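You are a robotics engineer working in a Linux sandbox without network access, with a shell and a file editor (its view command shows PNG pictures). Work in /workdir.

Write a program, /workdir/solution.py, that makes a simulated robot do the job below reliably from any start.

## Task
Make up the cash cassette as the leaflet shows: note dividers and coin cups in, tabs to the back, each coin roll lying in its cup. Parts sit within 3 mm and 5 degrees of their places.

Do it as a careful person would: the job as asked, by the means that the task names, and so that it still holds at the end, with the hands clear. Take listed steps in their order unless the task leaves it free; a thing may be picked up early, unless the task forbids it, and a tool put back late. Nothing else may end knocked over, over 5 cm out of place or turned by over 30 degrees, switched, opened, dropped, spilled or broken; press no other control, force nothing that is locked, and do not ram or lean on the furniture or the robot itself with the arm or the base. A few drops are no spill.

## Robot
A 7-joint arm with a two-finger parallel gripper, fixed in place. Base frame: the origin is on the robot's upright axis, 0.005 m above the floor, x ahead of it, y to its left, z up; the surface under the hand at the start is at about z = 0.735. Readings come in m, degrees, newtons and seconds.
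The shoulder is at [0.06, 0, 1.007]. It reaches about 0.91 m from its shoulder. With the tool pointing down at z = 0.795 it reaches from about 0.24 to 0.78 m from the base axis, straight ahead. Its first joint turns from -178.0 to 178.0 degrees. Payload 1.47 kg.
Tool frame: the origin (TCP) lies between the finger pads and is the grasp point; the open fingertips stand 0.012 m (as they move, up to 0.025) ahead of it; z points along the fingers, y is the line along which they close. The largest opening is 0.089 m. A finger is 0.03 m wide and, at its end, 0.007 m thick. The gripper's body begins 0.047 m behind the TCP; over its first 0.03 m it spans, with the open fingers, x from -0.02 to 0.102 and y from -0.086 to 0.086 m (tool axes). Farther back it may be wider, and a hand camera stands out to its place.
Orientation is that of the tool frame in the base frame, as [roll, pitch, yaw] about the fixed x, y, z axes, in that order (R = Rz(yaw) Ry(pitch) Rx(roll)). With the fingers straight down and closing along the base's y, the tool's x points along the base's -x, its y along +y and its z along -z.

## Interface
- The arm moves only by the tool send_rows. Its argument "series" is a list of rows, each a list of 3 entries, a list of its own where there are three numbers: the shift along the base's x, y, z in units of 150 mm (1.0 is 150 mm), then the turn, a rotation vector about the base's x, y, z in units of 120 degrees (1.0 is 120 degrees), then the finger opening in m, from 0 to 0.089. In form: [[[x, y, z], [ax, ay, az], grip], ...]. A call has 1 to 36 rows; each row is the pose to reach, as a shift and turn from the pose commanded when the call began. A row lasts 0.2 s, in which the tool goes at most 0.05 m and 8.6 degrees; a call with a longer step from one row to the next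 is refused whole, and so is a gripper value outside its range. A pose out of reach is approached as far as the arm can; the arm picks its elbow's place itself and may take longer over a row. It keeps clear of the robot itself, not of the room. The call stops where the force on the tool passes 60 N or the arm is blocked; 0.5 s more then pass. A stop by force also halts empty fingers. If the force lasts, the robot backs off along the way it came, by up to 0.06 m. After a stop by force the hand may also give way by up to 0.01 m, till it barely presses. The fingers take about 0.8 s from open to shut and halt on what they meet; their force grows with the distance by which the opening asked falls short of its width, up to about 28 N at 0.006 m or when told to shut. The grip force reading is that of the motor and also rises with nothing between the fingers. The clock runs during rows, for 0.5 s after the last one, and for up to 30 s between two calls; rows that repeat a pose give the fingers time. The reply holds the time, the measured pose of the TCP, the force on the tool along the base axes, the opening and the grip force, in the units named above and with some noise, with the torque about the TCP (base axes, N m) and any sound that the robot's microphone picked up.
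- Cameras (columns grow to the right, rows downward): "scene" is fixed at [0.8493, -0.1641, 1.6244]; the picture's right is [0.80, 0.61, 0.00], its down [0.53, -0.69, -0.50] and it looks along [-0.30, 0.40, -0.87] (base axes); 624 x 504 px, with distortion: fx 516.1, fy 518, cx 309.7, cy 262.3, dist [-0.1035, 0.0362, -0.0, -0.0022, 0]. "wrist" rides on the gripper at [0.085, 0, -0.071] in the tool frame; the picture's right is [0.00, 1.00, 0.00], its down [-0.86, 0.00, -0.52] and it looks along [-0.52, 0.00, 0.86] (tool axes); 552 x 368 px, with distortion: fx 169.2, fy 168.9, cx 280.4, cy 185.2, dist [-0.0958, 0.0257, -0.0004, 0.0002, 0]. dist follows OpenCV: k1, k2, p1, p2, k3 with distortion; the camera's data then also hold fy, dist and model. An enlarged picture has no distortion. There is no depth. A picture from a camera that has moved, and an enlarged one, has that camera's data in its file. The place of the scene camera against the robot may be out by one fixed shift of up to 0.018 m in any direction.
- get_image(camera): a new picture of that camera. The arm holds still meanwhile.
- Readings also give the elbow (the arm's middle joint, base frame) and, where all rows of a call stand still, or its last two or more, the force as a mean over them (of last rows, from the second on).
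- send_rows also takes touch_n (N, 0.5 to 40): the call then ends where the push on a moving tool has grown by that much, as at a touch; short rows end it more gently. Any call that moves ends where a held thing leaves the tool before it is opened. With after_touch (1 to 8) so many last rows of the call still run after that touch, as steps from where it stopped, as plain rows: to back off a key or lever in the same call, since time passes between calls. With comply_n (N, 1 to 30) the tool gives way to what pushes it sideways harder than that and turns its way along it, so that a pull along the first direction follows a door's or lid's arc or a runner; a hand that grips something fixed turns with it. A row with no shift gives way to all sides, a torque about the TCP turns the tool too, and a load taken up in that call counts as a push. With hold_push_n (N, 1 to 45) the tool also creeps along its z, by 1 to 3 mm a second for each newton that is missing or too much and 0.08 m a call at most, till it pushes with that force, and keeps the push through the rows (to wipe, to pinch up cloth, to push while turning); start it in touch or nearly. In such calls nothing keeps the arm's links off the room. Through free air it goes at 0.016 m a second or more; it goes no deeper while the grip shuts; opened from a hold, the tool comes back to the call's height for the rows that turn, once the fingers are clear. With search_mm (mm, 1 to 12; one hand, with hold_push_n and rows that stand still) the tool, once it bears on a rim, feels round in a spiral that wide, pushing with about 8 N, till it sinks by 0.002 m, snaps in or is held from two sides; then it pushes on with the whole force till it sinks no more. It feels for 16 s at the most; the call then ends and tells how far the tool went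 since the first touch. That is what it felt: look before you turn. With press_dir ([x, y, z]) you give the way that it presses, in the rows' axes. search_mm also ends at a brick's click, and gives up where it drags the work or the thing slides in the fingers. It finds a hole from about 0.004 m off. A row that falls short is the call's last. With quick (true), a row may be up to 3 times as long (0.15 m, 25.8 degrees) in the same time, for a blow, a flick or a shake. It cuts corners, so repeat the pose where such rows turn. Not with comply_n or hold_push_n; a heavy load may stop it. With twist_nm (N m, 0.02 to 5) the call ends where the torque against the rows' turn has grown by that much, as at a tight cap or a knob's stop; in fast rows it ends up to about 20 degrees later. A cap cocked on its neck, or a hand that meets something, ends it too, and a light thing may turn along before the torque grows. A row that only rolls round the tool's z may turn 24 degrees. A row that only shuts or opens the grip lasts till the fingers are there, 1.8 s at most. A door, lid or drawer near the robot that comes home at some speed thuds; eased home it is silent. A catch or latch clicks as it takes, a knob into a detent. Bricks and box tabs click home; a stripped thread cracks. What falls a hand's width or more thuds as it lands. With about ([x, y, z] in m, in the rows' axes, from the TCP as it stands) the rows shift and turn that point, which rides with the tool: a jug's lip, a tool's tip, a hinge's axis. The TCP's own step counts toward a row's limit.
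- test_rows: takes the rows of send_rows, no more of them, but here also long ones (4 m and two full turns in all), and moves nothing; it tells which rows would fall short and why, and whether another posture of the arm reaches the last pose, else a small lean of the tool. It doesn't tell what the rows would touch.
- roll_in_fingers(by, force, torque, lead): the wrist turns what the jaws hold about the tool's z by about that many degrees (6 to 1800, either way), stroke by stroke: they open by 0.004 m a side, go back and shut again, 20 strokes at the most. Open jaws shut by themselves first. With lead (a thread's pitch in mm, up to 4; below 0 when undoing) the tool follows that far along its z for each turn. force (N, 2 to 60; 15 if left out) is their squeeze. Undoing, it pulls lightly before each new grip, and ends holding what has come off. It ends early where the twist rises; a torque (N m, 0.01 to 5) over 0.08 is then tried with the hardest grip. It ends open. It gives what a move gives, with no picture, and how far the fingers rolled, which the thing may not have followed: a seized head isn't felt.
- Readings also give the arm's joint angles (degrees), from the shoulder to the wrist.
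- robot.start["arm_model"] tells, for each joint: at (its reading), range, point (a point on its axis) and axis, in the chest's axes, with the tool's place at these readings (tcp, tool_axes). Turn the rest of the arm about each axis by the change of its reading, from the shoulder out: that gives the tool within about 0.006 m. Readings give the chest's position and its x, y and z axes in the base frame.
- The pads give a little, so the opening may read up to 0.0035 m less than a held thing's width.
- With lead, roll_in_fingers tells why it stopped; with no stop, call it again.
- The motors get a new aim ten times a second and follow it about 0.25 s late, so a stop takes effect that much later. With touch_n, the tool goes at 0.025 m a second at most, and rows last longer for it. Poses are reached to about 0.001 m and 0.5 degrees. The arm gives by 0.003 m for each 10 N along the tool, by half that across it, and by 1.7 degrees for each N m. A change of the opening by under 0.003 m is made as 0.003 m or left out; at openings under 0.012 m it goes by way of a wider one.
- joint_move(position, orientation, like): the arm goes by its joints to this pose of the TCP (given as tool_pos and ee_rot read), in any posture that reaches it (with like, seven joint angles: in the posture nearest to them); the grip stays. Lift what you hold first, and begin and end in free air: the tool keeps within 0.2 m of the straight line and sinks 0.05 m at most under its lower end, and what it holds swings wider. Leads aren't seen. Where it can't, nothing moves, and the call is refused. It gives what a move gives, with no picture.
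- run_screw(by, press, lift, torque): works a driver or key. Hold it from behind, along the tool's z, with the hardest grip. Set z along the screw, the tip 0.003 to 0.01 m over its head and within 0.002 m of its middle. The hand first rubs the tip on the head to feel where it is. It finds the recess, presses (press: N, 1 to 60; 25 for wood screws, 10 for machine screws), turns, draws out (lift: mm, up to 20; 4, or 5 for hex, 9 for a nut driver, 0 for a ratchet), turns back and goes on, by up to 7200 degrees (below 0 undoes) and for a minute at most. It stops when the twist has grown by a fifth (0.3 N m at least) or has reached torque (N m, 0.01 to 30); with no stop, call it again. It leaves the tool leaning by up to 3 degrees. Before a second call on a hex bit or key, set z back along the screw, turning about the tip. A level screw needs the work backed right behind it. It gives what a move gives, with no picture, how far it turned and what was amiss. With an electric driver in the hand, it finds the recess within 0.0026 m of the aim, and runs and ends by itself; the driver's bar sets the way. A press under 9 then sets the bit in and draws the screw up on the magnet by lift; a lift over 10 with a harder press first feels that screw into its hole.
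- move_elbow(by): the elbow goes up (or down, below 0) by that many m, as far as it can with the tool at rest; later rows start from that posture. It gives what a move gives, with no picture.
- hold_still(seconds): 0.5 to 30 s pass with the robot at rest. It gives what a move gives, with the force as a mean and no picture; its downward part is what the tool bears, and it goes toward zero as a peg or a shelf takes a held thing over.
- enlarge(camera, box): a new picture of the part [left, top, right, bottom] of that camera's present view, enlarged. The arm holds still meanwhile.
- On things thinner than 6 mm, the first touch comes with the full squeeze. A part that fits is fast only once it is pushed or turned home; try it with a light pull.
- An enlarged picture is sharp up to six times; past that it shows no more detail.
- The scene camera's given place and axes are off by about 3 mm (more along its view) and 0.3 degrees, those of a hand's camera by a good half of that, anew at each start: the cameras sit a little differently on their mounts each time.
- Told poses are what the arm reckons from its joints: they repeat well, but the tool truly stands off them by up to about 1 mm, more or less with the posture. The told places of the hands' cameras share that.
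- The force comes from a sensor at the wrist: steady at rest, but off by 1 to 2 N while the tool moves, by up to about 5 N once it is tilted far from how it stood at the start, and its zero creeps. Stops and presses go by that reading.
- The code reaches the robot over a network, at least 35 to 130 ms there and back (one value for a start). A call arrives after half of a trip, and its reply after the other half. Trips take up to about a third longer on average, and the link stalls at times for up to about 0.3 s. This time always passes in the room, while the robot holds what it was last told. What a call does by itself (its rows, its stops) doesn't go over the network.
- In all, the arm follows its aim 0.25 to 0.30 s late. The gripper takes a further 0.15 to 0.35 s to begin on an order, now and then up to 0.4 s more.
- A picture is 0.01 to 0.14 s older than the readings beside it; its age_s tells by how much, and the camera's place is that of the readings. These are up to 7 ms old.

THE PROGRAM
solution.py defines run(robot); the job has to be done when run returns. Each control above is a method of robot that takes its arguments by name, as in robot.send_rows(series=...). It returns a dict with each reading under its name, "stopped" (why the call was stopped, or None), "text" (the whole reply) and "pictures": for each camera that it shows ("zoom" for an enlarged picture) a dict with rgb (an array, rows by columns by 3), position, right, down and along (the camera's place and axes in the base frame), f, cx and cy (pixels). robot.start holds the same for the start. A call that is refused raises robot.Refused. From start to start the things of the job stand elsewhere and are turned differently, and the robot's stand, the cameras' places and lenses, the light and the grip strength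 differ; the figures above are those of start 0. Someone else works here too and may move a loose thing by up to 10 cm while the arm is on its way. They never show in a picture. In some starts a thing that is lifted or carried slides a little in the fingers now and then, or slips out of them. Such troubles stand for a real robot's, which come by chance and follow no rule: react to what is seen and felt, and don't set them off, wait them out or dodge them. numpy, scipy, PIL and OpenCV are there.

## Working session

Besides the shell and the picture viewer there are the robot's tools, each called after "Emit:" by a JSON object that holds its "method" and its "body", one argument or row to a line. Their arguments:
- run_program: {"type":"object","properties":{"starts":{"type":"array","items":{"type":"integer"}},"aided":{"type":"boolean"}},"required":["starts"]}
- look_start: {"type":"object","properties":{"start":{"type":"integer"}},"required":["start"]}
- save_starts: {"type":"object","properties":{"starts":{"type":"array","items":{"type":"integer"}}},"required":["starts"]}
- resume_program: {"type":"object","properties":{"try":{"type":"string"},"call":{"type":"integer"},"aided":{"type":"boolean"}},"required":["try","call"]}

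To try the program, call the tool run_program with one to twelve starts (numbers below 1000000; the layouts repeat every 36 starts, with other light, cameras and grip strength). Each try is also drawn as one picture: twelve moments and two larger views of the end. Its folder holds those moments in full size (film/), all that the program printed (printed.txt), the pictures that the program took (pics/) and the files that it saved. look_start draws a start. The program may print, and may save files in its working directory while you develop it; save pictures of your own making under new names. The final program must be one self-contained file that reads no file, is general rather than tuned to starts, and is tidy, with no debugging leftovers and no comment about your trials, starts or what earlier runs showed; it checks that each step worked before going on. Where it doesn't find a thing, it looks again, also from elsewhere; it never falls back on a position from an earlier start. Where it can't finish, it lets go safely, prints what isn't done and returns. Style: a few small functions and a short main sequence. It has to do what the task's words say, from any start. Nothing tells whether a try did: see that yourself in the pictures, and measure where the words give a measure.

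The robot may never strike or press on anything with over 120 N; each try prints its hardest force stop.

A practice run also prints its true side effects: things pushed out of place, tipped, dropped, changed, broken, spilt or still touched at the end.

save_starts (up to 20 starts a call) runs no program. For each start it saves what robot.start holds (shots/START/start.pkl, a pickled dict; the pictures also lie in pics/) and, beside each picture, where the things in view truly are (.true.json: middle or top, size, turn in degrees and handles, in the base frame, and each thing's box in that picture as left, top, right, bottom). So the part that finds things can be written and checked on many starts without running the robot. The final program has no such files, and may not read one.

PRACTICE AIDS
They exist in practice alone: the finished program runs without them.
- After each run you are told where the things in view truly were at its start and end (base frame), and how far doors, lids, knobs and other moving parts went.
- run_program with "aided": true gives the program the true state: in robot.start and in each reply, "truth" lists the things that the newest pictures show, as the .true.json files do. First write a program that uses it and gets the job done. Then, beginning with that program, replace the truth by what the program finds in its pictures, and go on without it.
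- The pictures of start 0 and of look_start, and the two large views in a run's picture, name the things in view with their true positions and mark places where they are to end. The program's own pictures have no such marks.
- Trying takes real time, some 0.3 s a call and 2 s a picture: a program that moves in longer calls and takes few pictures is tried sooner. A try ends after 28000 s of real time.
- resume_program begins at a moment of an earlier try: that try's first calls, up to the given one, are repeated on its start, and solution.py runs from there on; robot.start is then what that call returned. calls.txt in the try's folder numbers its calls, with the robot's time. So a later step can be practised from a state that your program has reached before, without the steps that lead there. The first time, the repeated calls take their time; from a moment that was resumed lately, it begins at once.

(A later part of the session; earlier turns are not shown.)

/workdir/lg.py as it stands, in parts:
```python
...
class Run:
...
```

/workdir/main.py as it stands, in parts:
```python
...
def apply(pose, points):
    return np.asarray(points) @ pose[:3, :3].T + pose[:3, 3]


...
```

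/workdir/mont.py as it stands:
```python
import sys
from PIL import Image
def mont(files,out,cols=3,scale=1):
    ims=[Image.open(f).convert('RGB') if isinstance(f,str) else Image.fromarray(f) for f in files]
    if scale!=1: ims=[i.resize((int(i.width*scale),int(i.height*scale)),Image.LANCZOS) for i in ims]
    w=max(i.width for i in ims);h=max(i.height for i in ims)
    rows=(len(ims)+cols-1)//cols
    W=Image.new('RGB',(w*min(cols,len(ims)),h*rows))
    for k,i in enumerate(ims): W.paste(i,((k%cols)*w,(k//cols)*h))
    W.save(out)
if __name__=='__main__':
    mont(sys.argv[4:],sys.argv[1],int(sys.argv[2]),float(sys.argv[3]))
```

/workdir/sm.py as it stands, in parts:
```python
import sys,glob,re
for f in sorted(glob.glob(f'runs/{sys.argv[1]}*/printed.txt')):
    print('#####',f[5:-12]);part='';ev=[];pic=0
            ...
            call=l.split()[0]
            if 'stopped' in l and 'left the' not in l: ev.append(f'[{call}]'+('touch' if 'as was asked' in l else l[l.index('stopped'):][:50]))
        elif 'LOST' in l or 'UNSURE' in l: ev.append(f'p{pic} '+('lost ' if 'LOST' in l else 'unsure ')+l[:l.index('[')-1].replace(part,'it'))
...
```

Emit:
{"method": "run_program", "body": {
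  "starts": [38,41,43,44,45,46,47,48],
  "aided": true
}}

```text
start 38: the program ran to its end; ended at 668 s after 389 calls; force stops 0; side effects: none; picture: runs/010_start38/film.png
truly, at the start (base frame, m): cash cassette middle [0.517, 0.468, 0.766], turned -34.0 degrees; two euro coin cup middle [0.318, 0.662, 0.762], turned -41.0 degrees; two euro coin roll middle [0.403, 0.335, 0.751], turned -34.0 degrees; one euro coin cup middle [0.659, 0.206, 0.762], turned -42.0 degrees; one euro coin roll middle [0.483, 0.191, 0.749], turned -40.0 degrees; fifty cent coin cup middle [0.815, 0.317, 0.762], turned -39.0 degrees; fifty cent coin roll middle [0.232, 0.422, 0.75], turned -42.0 degrees; twenty cent coin cup middle [0.095, 0.528, 0.762], turned -52.0 degrees; twenty cent coin roll middle [0.477, 0.281, 0.749], turned -40.0 degrees; ten cent coin cup middle [0.175, 0.686, 0.762], turned -57.0 degrees; ten cent coin roll middle [0.568, 0.209, 0.748], turned -49.0 degrees; five cent coin cup middle [0.228, 0.548, 0.762], turned -29.0 degrees; five cent coin roll middle [0.337, 0.353, 0.748], turned -26.0 degrees; two cent coin cup middle [0.737, 0.326, 0.762], turned -33.0 degrees; two cent coin roll middle [0.42, 0.285, 0.747], turned -33.0 degrees; one cent coin cup middle [0.721, 0.167, 0.762], turned -35.0 degrees
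truly, at the end (base frame, m): cash cassette middle [0.517, 0.468, 0.766], turned -34.0 degrees; two euro coin cup middle [0.345, 0.54, 0.768], turned -34.0 degrees; two euro coin roll middle [0.403, 0.335, 0.751], turned -34.0 degrees; one euro coin cup middle [0.388, 0.511, 0.768], turned -34.0 degrees; one euro coin roll middle [0.483, 0.191, 0.749], turned -40.0 degrees; fifty cent coin cup middle [0.432, 0.482, 0.768], turned -34.0 degrees; fifty cent coin roll middle [0.232, 0.422, 0.75], turned -42.0 degrees; twenty cent coin cup middle [0.475, 0.453, 0.768], turned -34.0 degrees; twenty cent coin roll middle [0.477, 0.281, 0.749], turned -40.0 degrees; ten cent coin cup middle [0.519, 0.424, 0.768], turned -34.0 degrees; ten cent coin roll middle [0.568, 0.209, 0.748], turned -49.0 degrees; five cent coin cup middle [0.563, 0.395, 0.768], turned -34.0 degrees; five cent coin roll middle [0.337, 0.353, 0.748], turned -26.0 degrees; two cent coin cup middle [0.606, 0.366, 0.768], turned -34.0 degrees; two cent coin roll middle [0.42, 0.285, 0.747], turned -33.0 degrees; one cent coin cup middle [0.65, 0.336, 0.768], turned -34.0 degrees

start 41: the program ran to its end; ended at 668 s after 375 calls; force stops 0; side effects: none; picture: runs/010_start41/film.png
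truly, at the start (base frame, m): cash cassette middle [0.612, 0.371, 0.764], turned -48.0 degrees; two euro coin cup middle [0.453, 0.574, 0.76], turned -37.0 degrees; two euro coin roll middle [0.409, 0.208, 0.75], turned -53.0 degrees; one euro coin cup middle [0.707, 0.071, 0.76], turned -34.0 degrees; one euro coin roll middle [0.613, 0.144, 0.749], turned -63.0 degrees; fifty cent coin cup middle [0.853, 0.111, 0.76], turned -56.0 degrees; fifty cent coin roll middle [0.353, 0.38, 0.749], turned -41.0 degrees; twenty cent coin cup middle [0.233, 0.49, 0.76], turned -71.0 degrees; twenty cent coin roll middle [0.549, 0.168, 0.748], turned -49.0 degrees; ten cent coin cup middle [0.352, 0.607, 0.76], turned -59.0 degrees; ten cent coin roll middle [0.591, 0.023, 0.747], turned -16.0 degrees; five cent coin cup middle [0.33, 0.44, 0.76], turned -55.0 degrees; five cent coin roll middle [0.468, 0.273, 0.748], turned -59.0 degrees; two cent coin cup middle [0.797, 0.184, 0.76], turned -23.0 degrees; two cent coin roll middle [0.533, 0.238, 0.747], turned -50.0 degrees; one cent coin cup middle [0.761, -0.004, 0.76], turned -45.0 degrees
truly, at the end (base frame, m): cash cassette middle [0.613, 0.371, 0.764], turned -48.0 degrees; two euro coin cup middle [0.477, 0.472, 0.766], turned -48.0 degrees; two euro coin roll middle [0.477, 0.468, 0.76], turned -47.0 degrees; one euro coin cup middle [0.509, 0.437, 0.766], turned -48.0 degrees; one euro coin roll middle [0.613, 0.144, 0.749], turned -63.0 degrees; fifty cent coin cup middle [0.542, 0.402, 0.766], turned -48.0 degrees; fifty cent coin roll middle [0.353, 0.38, 0.749], turned -41.0 degrees; twenty cent coin cup middle [0.573, 0.367, 0.766], turned -48.0 degrees; twenty cent coin roll middle [0.549, 0.168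, 0.748], turned -49.0 degrees; ten cent coin cup middle [0.605, 0.332, 0.766], turned -48.0 degrees; ten cent coin roll middle [0.591, 0.023, 0.747], turned -16.0 degrees; five cent coin cup middle [0.636, 0.297, 0.766], turned -48.0 degrees; five cent coin roll middle [0.468, 0.273, 0.748], turned -59.0 degrees; two cent coin cup middle [0.668, 0.262, 0.766], turned -48.0 degrees; two cent coin roll middle [0.533, 0.238, 0.747], turned -50.0 degrees; one cent coin cup middle [0.7, 0.226, 0.766], turned -48.0 degrees

start 43: the program ran to its end; ended at 1215 s after 721 calls; force stops 0; side effects: none; picture: runs/010_start43/film.png
truly, at the start (base frame, m): cash cassette middle [0.48, 0.482, 0.777], turned -33.0 degrees; two euro coin cup middle [0.277, 0.665, 0.773], turned -29.0 degrees; two euro coin roll middle [0.362, 0.338, 0.761], turned -37.0 degrees; one euro coin cup middle [0.649, 0.251, 0.773], turned -36.0 degrees; one euro coin roll middle [0.49, 0.228, 0.76], turned -49.0 degrees; fifty cent coin cup middle [0.812, 0.358, 0.773], turned -27.0 degrees; fifty cent coin roll middle [0.2, 0.427, 0.76], turned -33.0 degrees; twenty cent coin cup middle [0.086, 0.548, 0.773], turned -45.0 degrees; twenty cent coin roll middle [0.444, 0.27, 0.759], turned -42.0 degrees; ten cent coin cup middle [0.227, 0.722, 0.773], turned -37.0 degrees; ten cent coin roll middle [0.537, 0.183, 0.758], turned -32.0 degrees; five cent coin cup middle [0.201, 0.552, 0.773], turned -31.0 degrees; five cent coin roll middle [0.318, 0.37, 0.759], turned -39.0 degrees; two cent coin cup middle [0.723, 0.361, 0.773], turned -32.0 degrees; two cent coin roll middle [0.397, 0.299, 0.757], turned -29.0 degrees; one cent coin cup middle [0.715, 0.188, 0.773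], turned -36.0 degrees
truly, at the end (base frame, m): cash cassette middle [0.48, 0.482, 0.777], turned -33.0 degrees; two euro coin cup middle [0.299, 0.556, 0.779], turned -33.0 degrees; two euro coin roll middle [0.362, 0.338, 0.761], turned -37.0 degrees; one euro coin cup middle [0.345, 0.526, 0.779], turned -33.0 degrees; one euro coin roll middle [0.49, 0.228, 0.76], turned -49.0 degrees; fifty cent coin cup middle [0.392, 0.496, 0.786], turned -33.0 degrees; fifty cent coin roll middle [0.2, 0.427, 0.76], turned -33.0 degrees; twenty cent coin cup middle [0.437, 0.466, 0.779], turned -34.0 degrees; twenty cent coin roll middle [0.444, 0.27, 0.759], turned -42.0 degrees; ten cent coin cup middle [0.482, 0.436, 0.779], turned -33.0 degrees; ten cent coin roll middle [0.537, 0.183, 0.758], turned -32.0 degrees; five cent coin cup middle [0.527, 0.406, 0.779], turned -33.0 degrees; five cent coin roll middle [0.318, 0.37, 0.759], turned -39.0 degrees; two cent coin cup middle [0.573, 0.376, 0.779], turned -33.0 degrees; two cent coin roll middle [0.397, 0.299, 0.757], turned -29.0 degrees; one cent coin cup middle [0.62, 0.346, 0.786], turned -33.0 degrees

start 44: the program ran to its end; ended at 628 s after 352 calls; force stops 0; side effects: none; picture: runs/010_start44/film.png
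truly, at the start (base frame, m): cash cassette middle [0.626, 0.281, 0.77], turned -52.0 degrees; two euro coin cup middle [0.507, 0.525, 0.766], turned -63.0 degrees; two euro coin roll middle [0.481, 0.223, 0.756], turned -74.0 degrees; one euro coin cup middle [0.67, -0.009, 0.766], turned -58.0 degrees; one euro coin roll middle [0.55, 0.043, 0.755], turned -35.0 degrees; fifty cent coin cup middle [0.859, 0.013, 0.766], turned -52.0 degrees; fifty cent coin roll middle [0.329, 0.329, 0.755], turned -61.0 degrees; twenty cent coin cup middle [0.299, 0.511, 0.766], turned -81.0 degrees; twenty cent coin roll middle [0.542, 0.113, 0.754], turned -55.0 degrees; ten cent coin cup middle [0.448, 0.633, 0.766], turned -83.0 degrees; ten cent coin roll middle [0.581, -0.004, 0.753], turned -61.0 degrees; five cent coin cup middle [0.319, 0.396, 0.766], turned -58.0 degrees; five cent coin roll middle [0.406, 0.229, 0.754], turned -53.0 degrees; two cent coin cup middle [0.838, 0.09, 0.766], turned -68.0 degrees; two cent coin roll middle [0.476, 0.13, 0.752], turned -57.0 degrees; one cent coin cup middle [0.68, -0.113, 0.766], turned -41.0 degrees
truly, at the end (base frame, m): cash cassette middle [0.626, 0.281, 0.77], turned -52.0 degrees; two euro coin cup middle [0.492, 0.397, 0.772], turned -52.0 degrees; two euro coin roll middle [0.481, 0.223, 0.756], turned -74.0 degrees; one euro coin cup middle [0.522, 0.358, 0.772], turned -52.0 degrees; one euro coin roll middle [0.55, 0.043, 0.755], turned -35.0 degrees; fifty cent coin cup middle [0.553, 0.319, 0.772], turned -52.0 degrees; fifty cent coin roll middle [0.329, 0.329, 0.755], turned -61.0 degrees; twenty cent coin cup middle [0.584, 0.28, 0.772], turned -52.0 degrees; twenty cent coin roll middle [0.542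, 0.113, 0.754], turned -55.0 degrees; ten cent coin cup middle [0.613, 0.24, 0.772], turned -52.0 degrees; ten cent coin roll middle [0.581, -0.004, 0.753], turned -61.0 degrees; five cent coin cup middle [0.644, 0.201, 0.772], turned -52.0 degrees; five cent coin roll middle [0.406, 0.229, 0.754], turned -53.0 degrees; two cent coin cup middle [0.674, 0.162, 0.772], turned -52.0 degrees; two cent coin roll middle [0.476, 0.13, 0.752], turned -57.0 degrees; one cent coin cup middle [0.705, 0.122, 0.772], turned -52.0 degrees

start 45: the program ran to its end; ended at 738 s after 412 calls; force stops 0; side effects: none; picture: runs/010_start45/film.png
truly, at the start (base frame, m): cash cassette middle [0.553, 0.389, 0.777], turned -43.0 degrees; two euro coin cup middle [0.376, 0.6, 0.773], turned -38.0 degrees; two euro coin roll middle [0.415, 0.288, 0.761], turned -60.0 degrees; one euro coin cup middle [0.625, 0.071, 0.773], turned -35.0 degrees; one euro coin roll middle [0.508, 0.146, 0.76], turned -42.0 degrees; fifty cent coin cup middle [0.862, 0.215, 0.773], turned -43.0 degrees; fifty cent coin roll middle [0.275, 0.402, 0.76], turned -41.0 degrees; twenty cent coin cup middle [0.187, 0.553, 0.773], turned -46.0 degrees; twenty cent coin roll middle [0.474, 0.193, 0.759], turned -49.0 degrees; ten cent coin cup middle [0.316, 0.705, 0.773], turned -26.0 degrees; ten cent coin roll middle [0.579, 0.113, 0.758], turned -39.0 degrees; five cent coin cup middle [0.224, 0.468, 0.773], turned -61.0 degrees; five cent coin roll middle [0.363, 0.335, 0.759], turned -38.0 degrees; two cent coin cup middle [0.772, 0.216, 0.773], turned -41.0 degrees; two cent coin roll middle [0.433, 0.228, 0.757], turned -46.0 degrees; one cent coin cup middle [0.728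, 0.057, 0.773], turned -55.0 degrees
truly, at the end (base frame, m): cash cassette middle [0.553, 0.39, 0.777], turned -43.0 degrees; two euro coin cup middle [0.389, 0.492, 0.779], turned -43.0 degrees; two euro coin roll middle [0.415, 0.288, 0.761], turned -60.0 degrees; one euro coin cup middle [0.429, 0.456, 0.779], turned -43.0 degrees; one euro coin roll middle [0.508, 0.146, 0.76], turned -42.0 degrees; fifty cent coin cup middle [0.469, 0.418, 0.779], turned -43.0 degrees; fifty cent coin roll middle [0.275, 0.402, 0.76], turned -41.0 degrees; twenty cent coin cup middle [0.508, 0.381, 0.779], turned -43.0 degrees; twenty cent coin roll middle [0.474, 0.193, 0.759], turned -49.0 degrees; ten cent coin cup middle [0.548, 0.344, 0.779], turned -43.0 degrees; ten cent coin roll middle [0.579, 0.113, 0.758], turned -39.0 degrees; five cent coin cup middle [0.588, 0.307, 0.779], turned -43.0 degrees; five cent coin roll middle [0.363, 0.335, 0.759], turned -38.0 degrees; two cent coin cup middle [0.628, 0.27, 0.779], turned -43.0 degrees; two cent coin roll middle [0.433, 0.228, 0.757], turned -46.0 degrees; one cent coin cup middle [0.667, 0.233, 0.779], turned -43.0 degrees

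start 46: the program ran to its end; ended at 770 s after 441 calls; force stops 0; side effects: none; picture: runs/010_start46/film.png
truly, at the start (base frame, m): cash cassette middle [0.497, 0.454, 0.776], turned -36.0 degrees; two euro coin cup middle [0.293, 0.646, 0.772], turned -40.0 degrees; two euro coin roll middle [0.372, 0.344, 0.76], turned -35.0 degrees; one euro coin cup middle [0.65, 0.205, 0.772], turned -38.0 degrees; one euro coin roll middle [0.495, 0.182, 0.759], turned -34.0 degrees; fifty cent coin cup middle [0.809, 0.28, 0.772], turned -33.0 degrees; fifty cent coin roll middle [0.228, 0.412, 0.759], turned -35.0 degrees; twenty cent coin cup middle [0.114, 0.558, 0.772], turned -9.0 degrees; twenty cent coin roll middle [0.463, 0.241, 0.758], turned -34.0 degrees; ten cent coin cup middle [0.232, 0.736, 0.772], turned -48.0 degrees; ten cent coin roll middle [0.547, 0.175, 0.757], turned -32.0 degrees; five cent coin cup middle [0.212, 0.529, 0.772], turned -36.0 degrees; five cent coin roll middle [0.319, 0.374, 0.758], turned -30.0 degrees; two cent coin cup middle [0.741, 0.317, 0.772], turned -32.0 degrees; two cent coin roll middle [0.414, 0.299, 0.756], turned -56.0 degrees; one cent coin cup middle [0.686, 0.114, 0.772], turned -30.0 degrees
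truly, at the end (base frame, m): cash cassette middle [0.497, 0.454, 0.776], turned -36.0 degrees; two euro coin cup middle [0.319, 0.537, 0.778], turned -36.0 degrees; two euro coin roll middle [0.372, 0.344, 0.76], turned -35.0 degrees; one euro coin cup middle [0.363, 0.504, 0.778], turned -36.0 degrees; one euro coin roll middle [0.495, 0.182, 0.759], turned -34.0 degrees; fifty cent coin cup middle [0.408, 0.472, 0.778], turned -36.0 degrees; fifty cent coin roll middle [0.228, 0.412, 0.759], turned -35.0 degrees; twenty cent coin cup middle [0.453, 0.441, 0.778], turned -36.0 degrees; twenty cent coin roll middle [0.463, 0.241, 0.758], turned -34.0 degrees; ten cent coin cup middle [0.497, 0.408, 0.778], turned -36.0 degrees; ten cent coin roll middle [0.547, 0.175, 0.757], turned -32.0 degrees; five cent coin cup middle [0.542, 0.376, 0.778], turned -36.0 degrees; five cent coin roll middle [0.319, 0.374, 0.758], turned -30.0 degrees; two cent coin cup middle [0.586, 0.344, 0.778], turned -36.0 degrees; two cent coin roll middle [0.414, 0.299, 0.756], turned -56.0 degrees; one cent coin cup middle [0.63, 0.312, 0.778], turned -36.0 degrees

start 47: the program ran to its end; ended at 792 s after 446 calls; force stops 0; side effects: none; picture: runs/010_start47/film.png
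truly, at the start (base frame, m): cash cassette middle [0.631, 0.247, 0.767], turned -55.0 degrees; two euro coin cup middle [0.512, 0.491, 0.763], turned -50.0 degrees; two euro coin roll middle [0.466, 0.17, 0.752], turned -43.0 degrees; one euro coin cup middle [0.626, -0.073, 0.763], turned -59.0 degrees; one euro coin roll middle [0.586, 0.036, 0.75], turned -42.0 degrees; fifty cent coin cup middle [0.921, 0.015, 0.763], turned -78.0 degrees; fifty cent coin roll middle [0.365, 0.308, 0.751], turned -50.0 degrees; twenty cent coin cup middle [0.322, 0.456, 0.763], turned -46.0 degrees; twenty cent coin roll middle [0.52, 0.07, 0.75], turned -66.0 degrees; ten cent coin cup middle [0.481, 0.6, 0.763], turned -37.0 degrees; ten cent coin roll middle [0.565, -0.044, 0.749], turned -55.0 degrees; five cent coin cup middle [0.382, 0.404, 0.763], turned -57.0 degrees; five cent coin roll middle [0.412, 0.206, 0.749], turned -47.0 degrees; two cent coin cup middle [0.789, 0.033, 0.763], turned -51.0 degrees; two cent coin roll middle [0.478, 0.107, 0.748], turned -52.0 degrees; one cent coin cup middle [0.753, -0.095, 0.763], turned -68.0 degrees
truly, at the end (base frame, m): cash cassette middle [0.631, 0.247, 0.767], turned -55.0 degrees; two euro coin cup middle [0.493, 0.379, 0.77], turned -55.0 degrees; two euro coin roll middle [0.466, 0.17, 0.752], turned -43.0 degrees; one euro coin cup middle [0.523, 0.336, 0.77], turned -55.0 degrees; one euro coin roll middle [0.586, 0.036, 0.75], turned -42.0 degrees; fifty cent coin cup middle [0.555, 0.292, 0.77], turned -55.0 degrees; fifty cent coin roll middle [0.365, 0.308, 0.751], turned -50.0 degrees; twenty cent coin cup middle [0.585, 0.248, 0.77], turned -55.0 degrees; twenty cent coin roll middle [0.52, 0.07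, 0.75], turned -66.0 degrees; ten cent coin cup middle [0.617, 0.204, 0.77], turned -55.0 degrees; ten cent coin roll middle [0.565, -0.044, 0.749], turned -55.0 degrees; five cent coin cup middle [0.648, 0.161, 0.77], turned -55.0 degrees; five cent coin roll middle [0.412, 0.206, 0.749], turned -47.0 degrees; two cent coin cup middle [0.679, 0.117, 0.77], turned -55.0 degrees; two cent coin roll middle [0.478, 0.107, 0.748], turned -52.0 degrees; one cent coin cup middle [0.71, 0.073, 0.77], turned -55.0 degrees

start 48: the program ran to its end; ended at 626 s after 350 calls; force stops 0; side effects: none; picture: runs/010_start48/film.png
truly, at the start (base frame, m): cash cassette middle [0.649, 0.222, 0.767], turned -64.0 degrees; two euro coin cup middle [0.56, 0.489, 0.763], turned -43.0 degrees; two euro coin roll middle [0.435, 0.122, 0.752], turned -70.0 degrees; one euro coin cup middle [0.639, -0.099, 0.763], turned -59.0 degrees; one euro coin roll middle [0.532, -0.027, 0.751], turned -23.0 degrees; fifty cent coin cup middle [0.868, -0.045, 0.763], turned -45.0 degrees; fifty cent coin roll middle [0.364, 0.277, 0.751], turned -51.0 degrees; twenty cent coin cup middle [0.324, 0.455, 0.763], turned -76.0 degrees; twenty cent coin roll middle [0.526, 0.039, 0.75], turned -61.0 degrees; ten cent coin cup middle [0.493, 0.576, 0.763], turned -44.0 degrees; ten cent coin roll middle [0.579, -0.069, 0.749], turned -65.0 degrees; five cent coin cup middle [0.372, 0.378, 0.763], turned -73.0 degrees; five cent coin roll middle [0.408, 0.192, 0.75], turned -61.0 degrees; two cent coin cup middle [0.811, 0.01, 0.763], turned -56.0 degrees; two cent coin roll middle [0.496, 0.091, 0.748], turned -41.0 degrees; one cent coin cup middle [0.706, -0.142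, 0.763], turned -49.0 degrees
truly, at the end (base frame, m): cash cassette middle [0.649, 0.222, 0.767], turned -64.0 degrees; two euro coin cup middle [0.54, 0.368, 0.769], turned -64.0 degrees; two euro coin roll middle [0.435, 0.122, 0.752], turned -70.0 degrees; one euro coin cup middle [0.562, 0.322, 0.769], turned -64.0 degrees; one euro coin roll middle [0.532, -0.027, 0.751], turned -23.0 degrees; fifty cent coin cup middle [0.585, 0.276, 0.769], turned -64.0 degrees; fifty cent coin roll middle [0.364, 0.277, 0.751], turned -51.0 degrees; twenty cent coin cup middle [0.607, 0.23, 0.769], turned -64.0 degrees; twenty cent coin roll middle [0.526, 0.039, 0.75], turned -61.0 degrees; ten cent coin cup middle [0.629, 0.184, 0.769], turned -64.0 degrees; ten cent coin roll middle [0.579, -0.069, 0.749], turned -65.0 degrees; five cent coin cup middle [0.651, 0.138, 0.769], turned -64.0 degrees; five cent coin roll middle [0.408, 0.192, 0.75], turned -61.0 degrees; two cent coin cup middle [0.673, 0.092, 0.769], turned -64.0 degrees; two cent coin roll middle [0.496, 0.091, 0.748], turned -41.0 degrees; one cent coin cup middle [0.695, 0.046, 0.769], turned -64.0 degrees
```

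```bash
cd /workdir; python3 sm.py 010 330 | grep -v "roll False.*| THERE IS NO ROOM TO GRASP $" | grep -v "Not done"
```

```text
##### 010_start38
  note divider 1 True [-0.8 -0.7 0.2 -0.8 0.2 -0.1] | [#29]touch
  50 cent cup True [ 0.4 0.5 -0.2 -0.1 -0.3 -0. ] | p38 hover 0.26/-0.04 [-3.8 2.5 0. -0. 0. -1.7]; IT HAS BEEN MOVED
  20 cent cup True [-0.4 0.4 0.3 -0.2 -0.3 -0.1] | [#184]touch
  2 cent roll False [110.8 170.6 -10.6 -0.2 -0. 0.1] | p93 unsure note it 0.71/0.92; THERE IS NO ROOM TO GRASP 
  2 cent roll False [110.4 170.2 -11.9 1.1 -0. -0. ] | p115 unsure note it 0.72/0.93; THERE IS NO ROOM TO GRASP 
  END cpu 105 clock 667.9
##### 010_start41
  50 cent cup True [ 0.2 0.3 -0.5 0.1 -0.1 0.1] | p38 hover 0.12/-0.12 [ 6.2 -1.2 0. -0. -0. 1.4]; IT HAS BEEN MOVED
  2 euro roll False [-2.4 2.7 1.3 -0.3 0. 0.9] | p80 held 0.81/0.87 [-0. -0.8 2.6 -5. 0.4 -0. ]; p84 unsure note it 0.75/0.80; THERE IS NO ROOM TO GRASP 
  END cpu 109 clock 667.9
##### 010_start43
  note divider 1 False [-513.5 221.2 -15.8 -3.5 -104.4 -2.3] | p8 hover 0.46/0.90 [ 0.6 -0. -0. 0. 0.4 0. ]; IT HAS BEEN MOVED; p12 held 0.45/0.94 [ 0.1 -0. 0. 0. -0.2 0.1]; p13 held 0.46/0.93 [ 0.1 0. 0. 0. -0.1 0.1]; [#40]touch; IT DOES NOT GO IN; p17 held 0.43/0.93 [ 0.2 -0. -0. 0. -0.2 0.2]; p18 held 0.37/0.93 [ 0.1 0. 0. 0. -0.2 0.2]; [#61]touch; [#62]touch; IT DOES NOT GO IN; [#86]tou
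  note divider 2 False [-396.9 114.5 -5.3 -0.4 -125.6 0.8] | p33 held 0.41/0.92 [ 0.1 0. 0. 0. -0.2 0.2]; p34 held 0.39/0.92 [ 0.1 0. 0. 0. -0.2 0.2]; [#127]touch; IT DOES NOT GO IN; p38 held 0.47/0.95 [ 0.1 0. 0. 0. -0.2 0.1]; p39 held 0.18/0.94 [ 0.1 -0. 0. 0. -0.1 0.1]; [#146]touch; [#147]touch; IT DOES NOT GO IN; p43 unsure note it 0.70/0.93; THERE IS NO ROOM TO GRASP 
  note divider 3 False [289.2 -5.5 -14.5 -4.3 -79. -1.1] | [#174]touch; [#178]touch; [#181]touch; [#182]touch; IT DOES NOT GO IN; THERE IS NO ROOM TO GRASP 
  2 euro cup True [-0. -0. -0.3 -0.3 -0. 0.1] | [#209]touch
  50 cent cup False [ -2.8 -0.5 4.5 -177.3 -0.3 -29.8] | p72 unsure note it 0.72/0.75; THERE IS NO ROOM TO GRASP 
  10 cent cup True [-0.2 0.5 -0.7 0.2 -0.3 -0.1] | [#307]touch
  5 cent cup True [-0.4 -0. -0.5 0.3 -0.5 -0.1] | [#335]touch
  2 cent cup True [ 0.2 0.6 -0.1 0.1 -0.1 0.2] | p94 lost track note divider 3 0.00/0.00; [#371]touch
  1 cent cup False None | p111 lost note it 0.50/0.97; p119 lost note it 0.44/0.32; p123 lost note it 0.44/0.32; p127 lost note it 0.42/0.22; THE 1 CENT CUP IS NOT IN S
  2 cent roll False [104. 162. -10.7 -0.7 0. 3.6] | p141 unsure note it 0.67/0.93; THERE IS NO ROOM TO GRASP 
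  note divider 1 False [ 468.2 -164.6 -38.7 24.9 89.3 -18.1] | p143 lost track note divider 2 0.27/0.22; [#506]the arm is stretched; short by 0.0; [#507]touch; THE ARM WAS STOPPED ON ITS; [#509]the arm is stretched; short by 0.0; [#531]touch; [#535]touch; [#540]touch; IT DOES NOT GO IN; [#554]the arm is stretched; short by 0.0; [#555]touch; THE ARM WAS STOPPED ON ITS; [#557]the arm is stret
  note divider 2 False [-369.1 114.1 -41.4 -1.2 92.3 -2.9] | THERE IS NO ROOM TO GRASP 
  note divider 3 False [231.9 1.2 -41.3 -4.7 -90.9 -3.5] | THERE IS NO ROOM TO GRASP 
  50 cent cup False [ -3.6 0.1 5.3 -177.8 -0.1 -26.4] | THERE IS NO ROOM TO GRASP 
  1 cent cup False None | p184 unsure note it 0.56/0.98; p185 hover 0.53/0.85 [-5.3 -0.1 0.5 -0.1 0. -0.6]; IT HAS BEEN MOVED; p189 unsure note it 0.56/0.97; p190 hover 0.55/0.87 [-2.6 -0.3 0.3 -0.1 0. -1. ]; p191 held 0.46/0.63 [ 5.8 0.1 -7.9 0.1 5. -0.2]; p192 held 0.46/0.63 [ 5.7 0.1 -7.7 0.1 5.9 -0.2]; [#642]touch; IT DOES NOT GO IN; p196 lost note i
  2 cent roll False [104.6 162.1 -11.2 -0.5 0. 3.8] | p226 unsure note it 0.70/0.91; THERE IS NO ROOM TO GRASP 
  END cpu 154 clock 1215.4
##### 010_start44
  10 cent cup True [-0.3 -0.1 -0.5 0. -0.2 0.1] | [#188]touch
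  2 cent cup True [-0.1 0.1 -0.3 -0.1 -0.1 0. ] | p63 hover 0.82/0.91 [ 0.6 -3. 0. -0. -0. 0.1]; IT HAS BEEN MOVED
  2 cent roll False [ 93. 175.6 -10. -0.2 0. -4.8] | p109 unsure note it 0.73/0.92; THERE IS NO ROOM TO GRASP 
  END cpu 116 clock 627.5
##### 010_start45
  note divider 1 True [ 2.5 -0.2 0.2 -0.8 1.6 -0.4] | p9 held 0.51/0.93 [ 0.1 -0. 0. -0. -0.1 0.2]
  20 cent cup True [-0.1 0.2 -0.5 -0. -0.3 0.5] | [#204]touch
  5 cent cup True [-0.3 -0. -0.2 -0.2 -0.5 0.4] | [#255]touch
  2 cent cup True [ 0.5 0.3 -0.4 -0.2 -0.4 -0.1] | [#283]touch; [#288]touch; [#293]touch; IT DOES NOT GO IN
  2 cent roll False [113.9 163.7 -10.4 0.3 -0. -3.2] | p102 unsure note it 0.74/0.92; THERE IS NO ROOM TO GRASP 
  2 cent roll False [113.9 163.3 -10.6 0.2 -0. -3.3] | p120 unsure note it 0.72/0.93; THERE IS NO ROOM TO GRASP 
  END cpu 108 clock 738.4
##### 010_start46
  note divider 1 True [ 1.8 -0.2 -0. -1.7 1.6 -0.5] | p9 held 0.51/0.91 [-0. 0. 0. 0. -0. -0.]
  note divider 2 True [ 1.5 -0.5 0.2 -2.2 2.1 -0.2] | p15 held 0.30/0.93 [ 0. -0. 0. 0. 0. 0.]; p16 held 0.31/0.93 [-0. 0. 0. 0. -0. -0.]; [#53]touch; IT DOES NOT GO IN; p24 unsure note it 0.74/0.92
  2 euro cup True [-0.6 0.4 -0.2 0.4 0.2 0. ] | [#120]touch; [#124]touch; [#129]touch; IT DOES NOT GO IN; [#147]touch; [#151]touch; [#156]touch; IT DOES NOT GO IN; [#173]touch
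  2 cent roll False [113.5 137.5 -10.6 4.7 -0.8 -19.3] | p105 unsure note it 0.64/0.93; THERE IS NO ROOM TO GRASP 
  1 cent roll True [0.3 1.7 0.6 0.1 0. 0.3] | p109 held 0.80/0.99 [-0.1 -0.9 3.5 -4.9 0.2 -0.1]; p113 unsure note it 0.71/0.99
  2 cent roll False [113.9 136.8 -11.7 1.7 -0.3 -21.6] | p129 unsure note it 0.64/0.94; THERE IS NO ROOM TO GRASP 
  END cpu 102 clock 770.2
##### 010_start47
  note divider 3 True [-1.7 2. 0.6 -0. -1. 0.2] | p24 hover 0.48/0.96 [-0. 0. -0. -0. -0.1 -0. ]; IT HAS BEEN MOVED
  2 euro cup True [ 0.2 -0.4 0.1 -0. 0.3 0.1] | [#103]touch
  50 cent cup True [-0.5 0.4 0.1 -0. 0.3 0. ] | [#158]touch
  2 cent roll False [107.9 170. -10.5 -0.4 0. 3.1] | p92 unsure note it 0.75/0.92; THERE IS NO ROOM TO GRASP 
  1 cent roll True [ 1.2 -1. 0.6 0.1 0.1 0.3] | p96 held 0.55/0.57 [ 0. -1.5 7.9 7.5 0.3 -0. ]; [#343]touch; p97 held 0.47/0.59 [-0. -1. 6.9 7. 0.5 -0. ]; [#348]touch; IT DOES NOT GO IN; p101 held 0.45/0.71 [-0. 2.3 12.3 14.9 0.4 -0. ]; p102 held 0.34/0.71 [-0. 2.7 11.5 13.6 0.4 0. ]; [#367]touch; IT DOES NOT GO IN; p105 hover 0.17/-0.22 [-0.1 -0.9 -0. -0. -0. 0.9]; IT HAS BE
  2 cent roll False [108. 169.5 -10.8 -0.3 0. 2.8] | p133 unsure note it 0.72/0.91; THERE IS NO ROOM TO GRASP 
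  END cpu 94 clock 791.9
##### 010_start48
  note divider 2 True [-0.1 -0.5 0.7 -1.1 0.7 0. ] | p15 held 0.57/0.73 [-0.1 0. 0. 0. 0.1 -0.2]
  note divider 3 False [310.3 36.7 2.8 -10.2 -1.5 7.3] | [#68]SLIP; THE ARM WAS STOPPED ON ITS; THERE IS NO ROOM TO GRASP 
  50 cent cup True [ 0.1 0.1 -0.3 -0. 0.1 -0.1] | p40 held 0.89/0.95 [ 0. -0.1 -2.9 -2.7 -0.1 -0.1]
  2 cent roll False [ 74.2 161. -10.4 -1.3 -0.3 23.2] | p88 unsure note it 0.63/0.94; THERE IS NO ROOM TO GRASP 
  note divider 3 False [310.7 37. 2.2 -10.5 -1.5 7.6] | THERE IS NO ROOM TO GRASP 
  2 cent roll False [ -74.8 -159.4 -9. 2.9 0.6 22.7] | p108 unsure note it 0.63/0.92; THERE IS NO ROOM TO GRASP 
  END cpu 107 clock 625.5
```

```bash
cd /workdir && cat > touch.py <<'E'
from lg import *
import re
for f in sorted(glob.glob(f'runs/{sys.argv[1]}*/printed.txt')):
    R=Run(f.split('/')[1]);M=R.d['middle'];s=R.d['scale'];print('#####',f[5:-12],round(s,3),R.L[-1]['corr'][:3,3])
    for l in open(f):
        if l.startswith('=='): part=l[3:].rsplit(' ',1)[0].strip()
        if 'PLAN' in l: plan=l[l.index('tcp'):].strip();to=eval(re.sub(r'(\d|\.) +',r'\1,',re.search(r'to (\[.*?\])',l)[1]));tcp=eval(re.sub(r'(\d|\.) +',r'\1,',re.search(r'tcp (\[.*?\])',l)[1]))
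        if 'note cassette' in l: cas=l[l.index('['):].strip()
        if 'as was asked' in l and l.strip().startswith('#') and (len(sys.argv)<3 or sys.argv[2] in part):
            p=np.array(re.search(r'p=\[(.*?)\]',l)[1].split(),float);F=np.array(eval(re.search(r'F=(\[.*?\])',l)[1]));Mo=np.array(eval(re.search(r'M=(\[.*?\])',l)[1]))
            q=apply(inv(M),p)
            if norm(q[:2]-to[:2])<60: print(' ',part,l.split()[0],'short',round(q[2]-to[2]-tcp[2],1),'F',F@M[:3,:3],'M',Mo@M[:3,:3]*1000,'tcp',tcp,'tilt',round(np.degrees(np.arccos(-eval(re.search(r'z (\[.*?\])',plan)[1])[2]))),plan[plan.index('drop'):][:9],'cas',cas[:12])
E
python3 touch.py 010; python3 lg.py 010_start47 95,96,100,101,24,25 3 1
```

```text
##### 010_start38 1.027 [1.2 1.  1.8]
  note divider 1 #29 short 6.2 F [-0.2  0.3  2.7] M [-249.6  -22.7  -10. ] tcp [0.0, 4.8, 35.8] tilt 30 drop 0.5  cas [-0.5  0.1  
  20 cent cup #184 short 11.3 F [ 1.  -0.1  3.5] M [-244.2   41.1  -30. ] tcp [22.1, -4.7, 28.8] tilt 30 drop 0.5  cas [-0.4  0.5 -
##### 010_start41 0.928 [-1.5  1.3  0.1]
##### 010_start43 1.068 [-0.7 -0.4  1.5]
  note divider 1 #86 short 60.3 F [ 0.4 -0.2  0.8] M [42.  63.5 40. ] tcp [0.0, 4.8, 37.2] tilt 30 drop 0.5  cas [ 0.   0.1  
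  note divider 1 #90 short 59.4 F [ 0.4 -1.3  0.4] M [ 3.1 49.9 30. ] tcp [0.0, 4.8, 37.2] tilt 30 drop 0.5  cas [ 0.1 -0.1 -
  note divider 3 #174 short 48.9 F [ 0.7 -0.3 -0.2] M [30.8 44.2 80. ] tcp [0.0, 19.4, 35.5] tilt 52 drop 0.5  cas [-0.1  0.3  
  note divider 3 #178 short 48.7 F [ 0.6 -0.8 -0.3] M [-24.6  55.6 110. ] tcp [0.0, 19.4, 35.5] tilt 52 drop 0.5  cas [ 0.   0.4  
  2 euro cup #209 short 5.4 F [0.8 0.5 1. ] M [ 64.2  66.2 100. ] tcp [-23.0, -4.8, 28.8] tilt 30 drop 5.5  cas [ 0.6 -0.2 -
  10 cent cup #307 short 16.0 F [ 0.8  0.4 -0.3] M [-55.   83.5  80. ] tcp [23.0, -4.8, 28.8] tilt 30 drop 0.5  cas [-1.   0.6 -
  5 cent cup #335 short 17.6 F [ 0.6 -0.1 -0.8] M [47.5 55.2 70. ] tcp [23.0, -4.8, 28.8] tilt 30 drop 0.5  cas [-0.5  1.2 -
  2 cent cup #371 short 16.6 F [ 0.6 -0.3 -0.4] M [-38.5  58.5 100. ] tcp [23.0, -4.8, 28.8] tilt 30 drop 0.5  cas [-0.7  0.2  
  note divider 1 #507 short 18.1 F [ 0.9  0.7 -0.8] M [-90.8 119.8  20. ] tcp [21.5, 0.0, 5.4] tilt 45 drop 0.5  cas [-0.7  1.   
  note divider 1 #531 short 14.5 F [-0.1  0.8  1.2] M [-122.2  -32.6  -90. ] tcp [21.5, 0.0, 5.4] tilt 45 drop 0.5  cas [-0.7  1.   
  note divider 1 #535 short 14.3 F [0.2 1.2 0.4] M [-122.     3.5 -120. ] tcp [21.5, 0.0, 5.4] tilt 45 drop 0.5  cas [-0.7  1.   
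  note divider 1 #555 short 3.9 F [-0.   0.9  0.3] M [-124.7   25.7   10. ] tcp [21.5, 0.0, 5.4] tilt 45 drop 0.5  cas [-0.7  1.   
  1 cent cup #642 short -0.6 F [1.  0.1 0.3] M [-58.   33.6  90. ] tcp [-0.0, 55.5, 43.7] tilt 0 drop 0.5  cas [-0.2  0.4 -
##### 010_start44 0.97 [0.5 2.7 2.3]
  10 cent cup #188 short 15.1 F [ 0.3 -0.4 -0.2] M [40.3 19.4 10. ] tcp [20.9, -4.7, 28.7] tilt 30 drop 0.5  cas [-0.   0.4 -
##### 010_start45 1.064 [-1.3  2.5 -1. ]
  20 cent cup #204 short 17.2 F [-0.5 -0.3  0.2] M [-37.6 -62.4 -40. ] tcp [22.9, -4.7, 28.8] tilt 30 drop 0.5  cas [ 0.4  0.2 -
  5 cent cup #255 short 18.5 F [-0.8 -0.6 -0.1] M [  53.1 -100.9  -50. ] tcp [22.9, -4.7, 28.8] tilt 30 drop 0.5  cas [ 0.3  0.1 -
  2 cent cup #283 short 17.6 F [-0.1  0.  -1.1] M [ 20.5 -21.9 -20. ] tcp [22.9, -4.7, 28.8] tilt 30 drop 0.5  cas [-0.1  0.5 -
  2 cent cup #288 short 17.9 F [-0.1 -0.6 -0.6] M [ 0.  0. 10.] tcp [22.9, -4.7, 28.8] tilt 30 drop 0.5  cas [-0.4  0.1 -
##### 010_start46 1.072 [-0.9  1.   1.8]
  2 euro cup #120 short 16.3 F [ 1.1 -0.  -1.6] M [ 67.9 110.8 110. ] tcp [23.0, -7.1, 28.6] tilt 38 drop 0.5  cas [ 0.7 -0.3 -
  2 euro cup #124 short 16.0 F [ 1.2 -0.4 -1.7] M [ 67.9 110.8 110. ] tcp [23.0, -7.1, 28.6] tilt 38 drop 0.5  cas [-0.2 -0.1  
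  2 euro cup #147 short 16.7 F [ 1.  -0.6 -1.8] M [51.7 99.1 90. ] tcp [23.0, -7.1, 28.6] tilt 38 drop 0.5  cas [ 0.3 -0.3 -
  2 euro cup #151 short 15.9 F [ 1.2  0.  -1.6] M [ 78.3 130.7 120. ] tcp [23.0, -7.1, 28.6] tilt 38 drop 0.5  cas [ 0.2  0.1 -
  2 euro cup #173 short 16.3 F [ 0.9  0.6 -1.8] M [-24.8  68.4  50. ] tcp [23.0, -4.8, 28.8] tilt 30 drop 0.5  cas [ 0.1 -0.1  
##### 010_start47 1.051 [-0.7  2.2 -3.2]
  2 euro cup #103 short 17.4 F [ 0.3 -0.1  0. ] M [-39.4 -21.1 -70. ] tcp [-22.6, -4.7, 28.8] tilt 30 drop 5.5  cas [-0.2 -0.  -
  50 cent cup #158 short 17.5 F [-0.3 -0.9 -0.2] M [ 10.6 -19.7 -60. ] tcp [22.6, -11.3, 27.1] tilt 52 drop 0.5  cas [ 0.3  0.1  
  1 cent roll #343 short 5.8 F [-0.5  0.3  0.6] M [-125.  -107.5  -40. ] tcp [0.0, -0.0, 19.5] tilt 0 drop 0.5  cas [ 0.7 -0.8  
##### 010_start48 0.999 [ 1.2  0.5 -0.6]Traceback (most recent call last):
  File "/workdir/lg.py", line 38, in <module>
    Run(sys.argv[1]).show([int(a) for a in sys.argv[2].split(',')],*[eval(a) for a in sys.argv[3:]])
    ~~~~~~~~~~~~~~~~~~~~~^^^^^^^^^^^^^^^^^^^^^^^^^^^^^^^^^^^^^^^^^^^^^^^^^^^^^^^^^^^^^^^^^^^^^^^^^^^
  File "/workdir/lg.py", line 32, in show
    d=s.desk(i,'after');m=s.L[i].get('match');im=draw(s.view(i),[(t.shape,t.pose) for t in d.others(None)]+([(d.by[m[0]].shape,m[2])] if m and not d.by[m[0]].found else []) if over else [],k)
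  File "/workdir/lg.py", line 23, in desk
    d.cassette=Thing('cassette','black',cassette_shape(d.scale));d.dividers,d.cups,d.rolls=make_parts(d.scale);d.parts=d.dividers+d.cups+d.rolls
               ~~~~~^^^^^^^^^^^^^^^^^^^^^^^^^^^^^^^^^^^^^^^^^^^^
TypeError: Thing.__init__() missing 1 required positional argument: 'rest'
```

View /workdir/v/a.png

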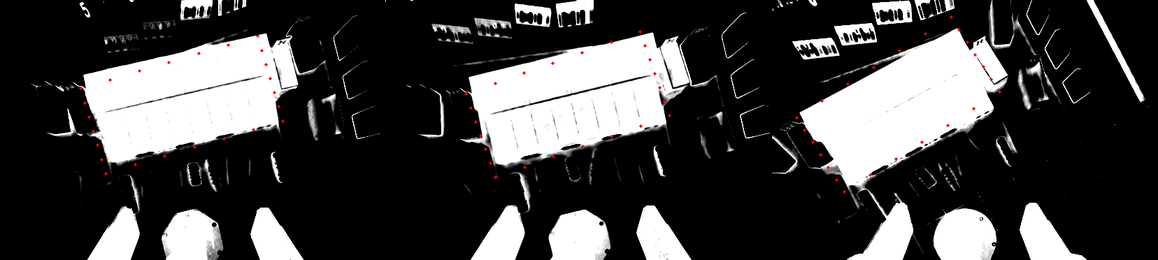

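```bash
cd /workdir && sed -i "s/cassette_shape(d.scale));/cassette_shape(d.scale),30*d.scale);/" lg.py && python3 lg.py 010_start47 95,96,100,101,24,25 3 1; grep -E "^  #(2[0-9]|3[0-9]|4[0-2]|5[0-9]|6[0-3]) send|PLAN" runs/010_start43/printed.txt | cut -c1-125 | head -32 | grep -E " T |PLAN|n=1 "; grep -A22 "PLAN 1 cent roll" runs/010_start47/printed.txt | head -24| cut -c1-135
```

```text
  PLAN note divider 1 at [ 425.8 -160.    39.7] to [-108.9   61.9   43.8] tcp [ 0.   4.8 37.2] z [-0.0, -0.5, -0.87] w 4.3 op
  #20 send_rows n=1  t=44.6 p=[744.8 110.  876.5] F=[0.5, 0.0, 0.1] M=[0.01, 0.07, 0.04] g=20.8 q=[ -7  38  14  86  25  41 -7
  PLAN note divider 1 at [ 425.7 -160.    40. ] to [-108.9   61.9   43.8] tcp [ 0.   4.8 37.2] z [-0.0, -0.5, -0.87] w 4.3 op
  #26 send_rows n=4 T t=52.7 p=[744.3 110.4 859.5] F=[0.3, -0.7, 0.1] M=[0.09, 0.03, 0.06] g=20.4 q=[ -6  39  12  88  27  39 
  #28 send_rows n=12 T t=55.9 p=[744.7 110.3 823.5] F=[0.2, -0.3, 0.6] M=[0.02, 0.04, 0.04] g=20.4 q=[ -6  43  13  88  27  35
  #29 send_rows n=1  t=57.3 p=[744.2 110.8 823.4] F=[-1.1, 0.7, 0.4] M=[0.1, 0.08, -0.01] g=4.4 q=[ -6  43  13  88  27  35 -7
  #38 send_rows n=20 T t=77.4 p=[744.4 110.4 837.8] F=[0.2, 0.2, 0.3] M=[-0.04, 0.06, 0.03] g=4.4 q=[ -6  41  13  88  27  36 
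  #39 send_rows n=5 T t=79.0 p=[743.6 110.7 823.9] F=[0.0, -0.4, 0.2] M=[0.05, 0.04, 0.05] g=4.4 q=[ -6  43  14  88  27  35 -
  #40 send_rows n=20 T t=80.0 p=[743.9 111.1 823.5] F=[0.0, 0.2, 0.7] M=[0.01, 0.11, 0.05] g=4.4 q=[ -6  43  14  88  27  35 -
  #41 send_rows n=1  t=81.3 p=[744.  110.8 823.5] F=[0.2, -0.1, 0.5] M=[-0.02, 0.04, 0.03] g=12.0 q=[ -6  43  14  88  27  35 
  PLAN note divider 1 at [ 426.1 -160.    40.1] to [-109.5   62.5   43.7] tcp [ 0.   4.8 37.2] z [-0.0, -0.5, -0.87] w 4.3 op
  #50 send_rows n=12 T t=93.7 p=[745.1 109.8 823.2] F=[0.3, -0.4, 0.4] M=[0.03, 0.05, 0.04] g=20.4 q=[ -6  43  13  88  27  35
  #51 send_rows n=1  t=95.1 p=[744.5 110.7 823.1] F=[-1.1, 1.1, 0.6] M=[0.15, 0.22, 0.02] g=4.4 q=[ -6  43  13  87  27  36 -7
  #60 send_rows n=20 T t=115.0 p=[745.5 110.  838.3] F=[0.8, -0.3, 0.1] M=[0.02, 0.11, 0.07] g=4.4 q=[ -6  42  13  87  27  37
  #61 send_rows n=5 T t=116.3 p=[745.8 110.1 838.1] F=[0.6, -0.2, 1.0] M=[-0.04, 0.1, 0.06] g=4.4 q=[ -6  42  13  87  26  37 
  #62 send_rows n=20 T t=117.9 p=[746.  110.1 838.1] F=[0.4, -0.3, 1.1] M=[-0.02, 0.06, 0.04] g=4.4 q=[ -6  42  13  87  26  3
  PLAN 1 cent roll at [-139.2 -214.4    9.4] to [-348.9 -130.7    8.8] tcp [ 0.  -0.  19.5] z [-0.0, 0.0, -1.0] w 17.5 open 33.5 drop 0
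  #333 send_rows n=4  t=591.4 p=[376.1 238.9 868.4] F=[0.3, 0.6, -0.1] M=[-0.1, 0.05, -0.04] g=34.0 q=[ 41  -6  -4 141  -1  44  -4] 
  #334 send_rows n=16 T t=595.2 p=[375.7 238.  789.4] F=[0.3, 0.7, 0.1] M=[-0.12, 0.05, -0.02] g=34.0 q=[ 41   5  -4 145   1  30  -5] 
  #335 PIC 95 pose-aim [-0.1 -0.1  0.6 -0.1  0.3  0.2]
      hover 0.85/0.72 [-0.6  0.7  0.  -0.  -0.   0. ]
  #336 send_rows n=8 T t=597.7 p=[376.  238.1 766.7] F=[0.0, 0.7, 0.1] M=[-0.12, 0.01, -0.02] g=34.0 q=[ 40   9  -3 145   1  25  -6] 
  #337 send_rows n=1  t=599.2 p=[375.9 238.  766.6] F=[0.1, 0.8, 0.1] M=[-0.11, 0.01, -0.02] g=17.5 q=[ 40   9  -3 145   1  25  -6] 
  #338 send_rows n=4  t=600.6 p=[376.  238.4 789.3] F=[0.1, 0.6, -0.7] M=[-0.11, 0.04, -0.03] g=17.5 q=[ 40   5  -3 145   1  30  -5] 
  #339 send_rows n=3  t=601.9 p=[376.2 238.3 808.1] F=[0.3, 0.7, -0.7] M=[-0.11, 0.05, -0.03] g=17.5 q=[ 40   2  -3 144   0  33  -5] 
  #340 send_rows n=15  t=605.6 p=[323.1 457.6 807.2] F=[0.0, 0.8, -0.6] M=[-0.14, -0.01, -0.03] g=17.5 q=[ 55  23   5 115  -3  42  18] 
  #341 PIC 96 pose-aim [-0.1 -0.6 -0.1  0.3  0.2  0. ]
      held 0.55/0.57 [ 0.  -1.5  7.9  7.5  0.3 -0. ]
  #342 send_rows n=3  t=607.0 p=[321.3 455.9 808. ] F=[0.3, 0.7, -0.5] M=[-0.12, 0.05, -0.05] g=17.5 q=[ 57  20   4 123  -6  31  21] 
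  #343 send_rows n=17 T t=610.7 p=[321.4 456.4 771.8] F=[-0.1, 0.6, 0.6] M=[-0.16, 0.04, -0.04] g=17.5 q=[ 57  24   4 123  -7  26  22] 
  #344 send_rows n=2  t=611.8 p=[321.2 455.9 807.4] F=[0.3, 0.6, -0.9] M=[-0.11, 0.04, -0.04] g=17.5 q=[ 56  20   4 122  -6  31  21] 
  #345 PIC 97 pose-aim [-0.7 -0.2  0.3  0.1  0.1  0. ]
      held 0.47/0.59 [-0.  -1.   6.9  7.   0.5 -0. ]
  #346 send_rows n=15  t=615.8 p=[375.7 237.2 807.1] F=[0.0, 0.6, -0.4] M=[-0.1, 0.01, -0.03] g=17.5 q=[ 41   2  -4 145   0  32  -5] 
  #347 send_rows n=14 T t=619.3 p=[375.7 237.6 766.6] F=[0.2, 0.5, 1.1] M=[-0.14, 0.08, -0.03] g=17.5 q=[ 40   9  -3 145   1  25  -5] 
  #348 send_rows n=5 T t=620.5 p=[375.9 237.6 766.6] F=[0.0, 0.5, 0.7] M=[-0.15, 0.05, -0.03] g=17.5 q=[ 40   9  -3 145   1  25  -5] st
  #349 send_rows n=1  t=621.8 p=[375.9 237.6 766.6] F=[0.4, 1.0, 0.0] M=[-0.16, 0.06, -0.03] g=24.1 q=[ 40   9  -3 145   1  25  -5] 
1 cent roll: it does not go in
  EXAMINE 1 cent roll [-138.2 -214.6    9.4    0.3    0.9 -173.7]
--
```

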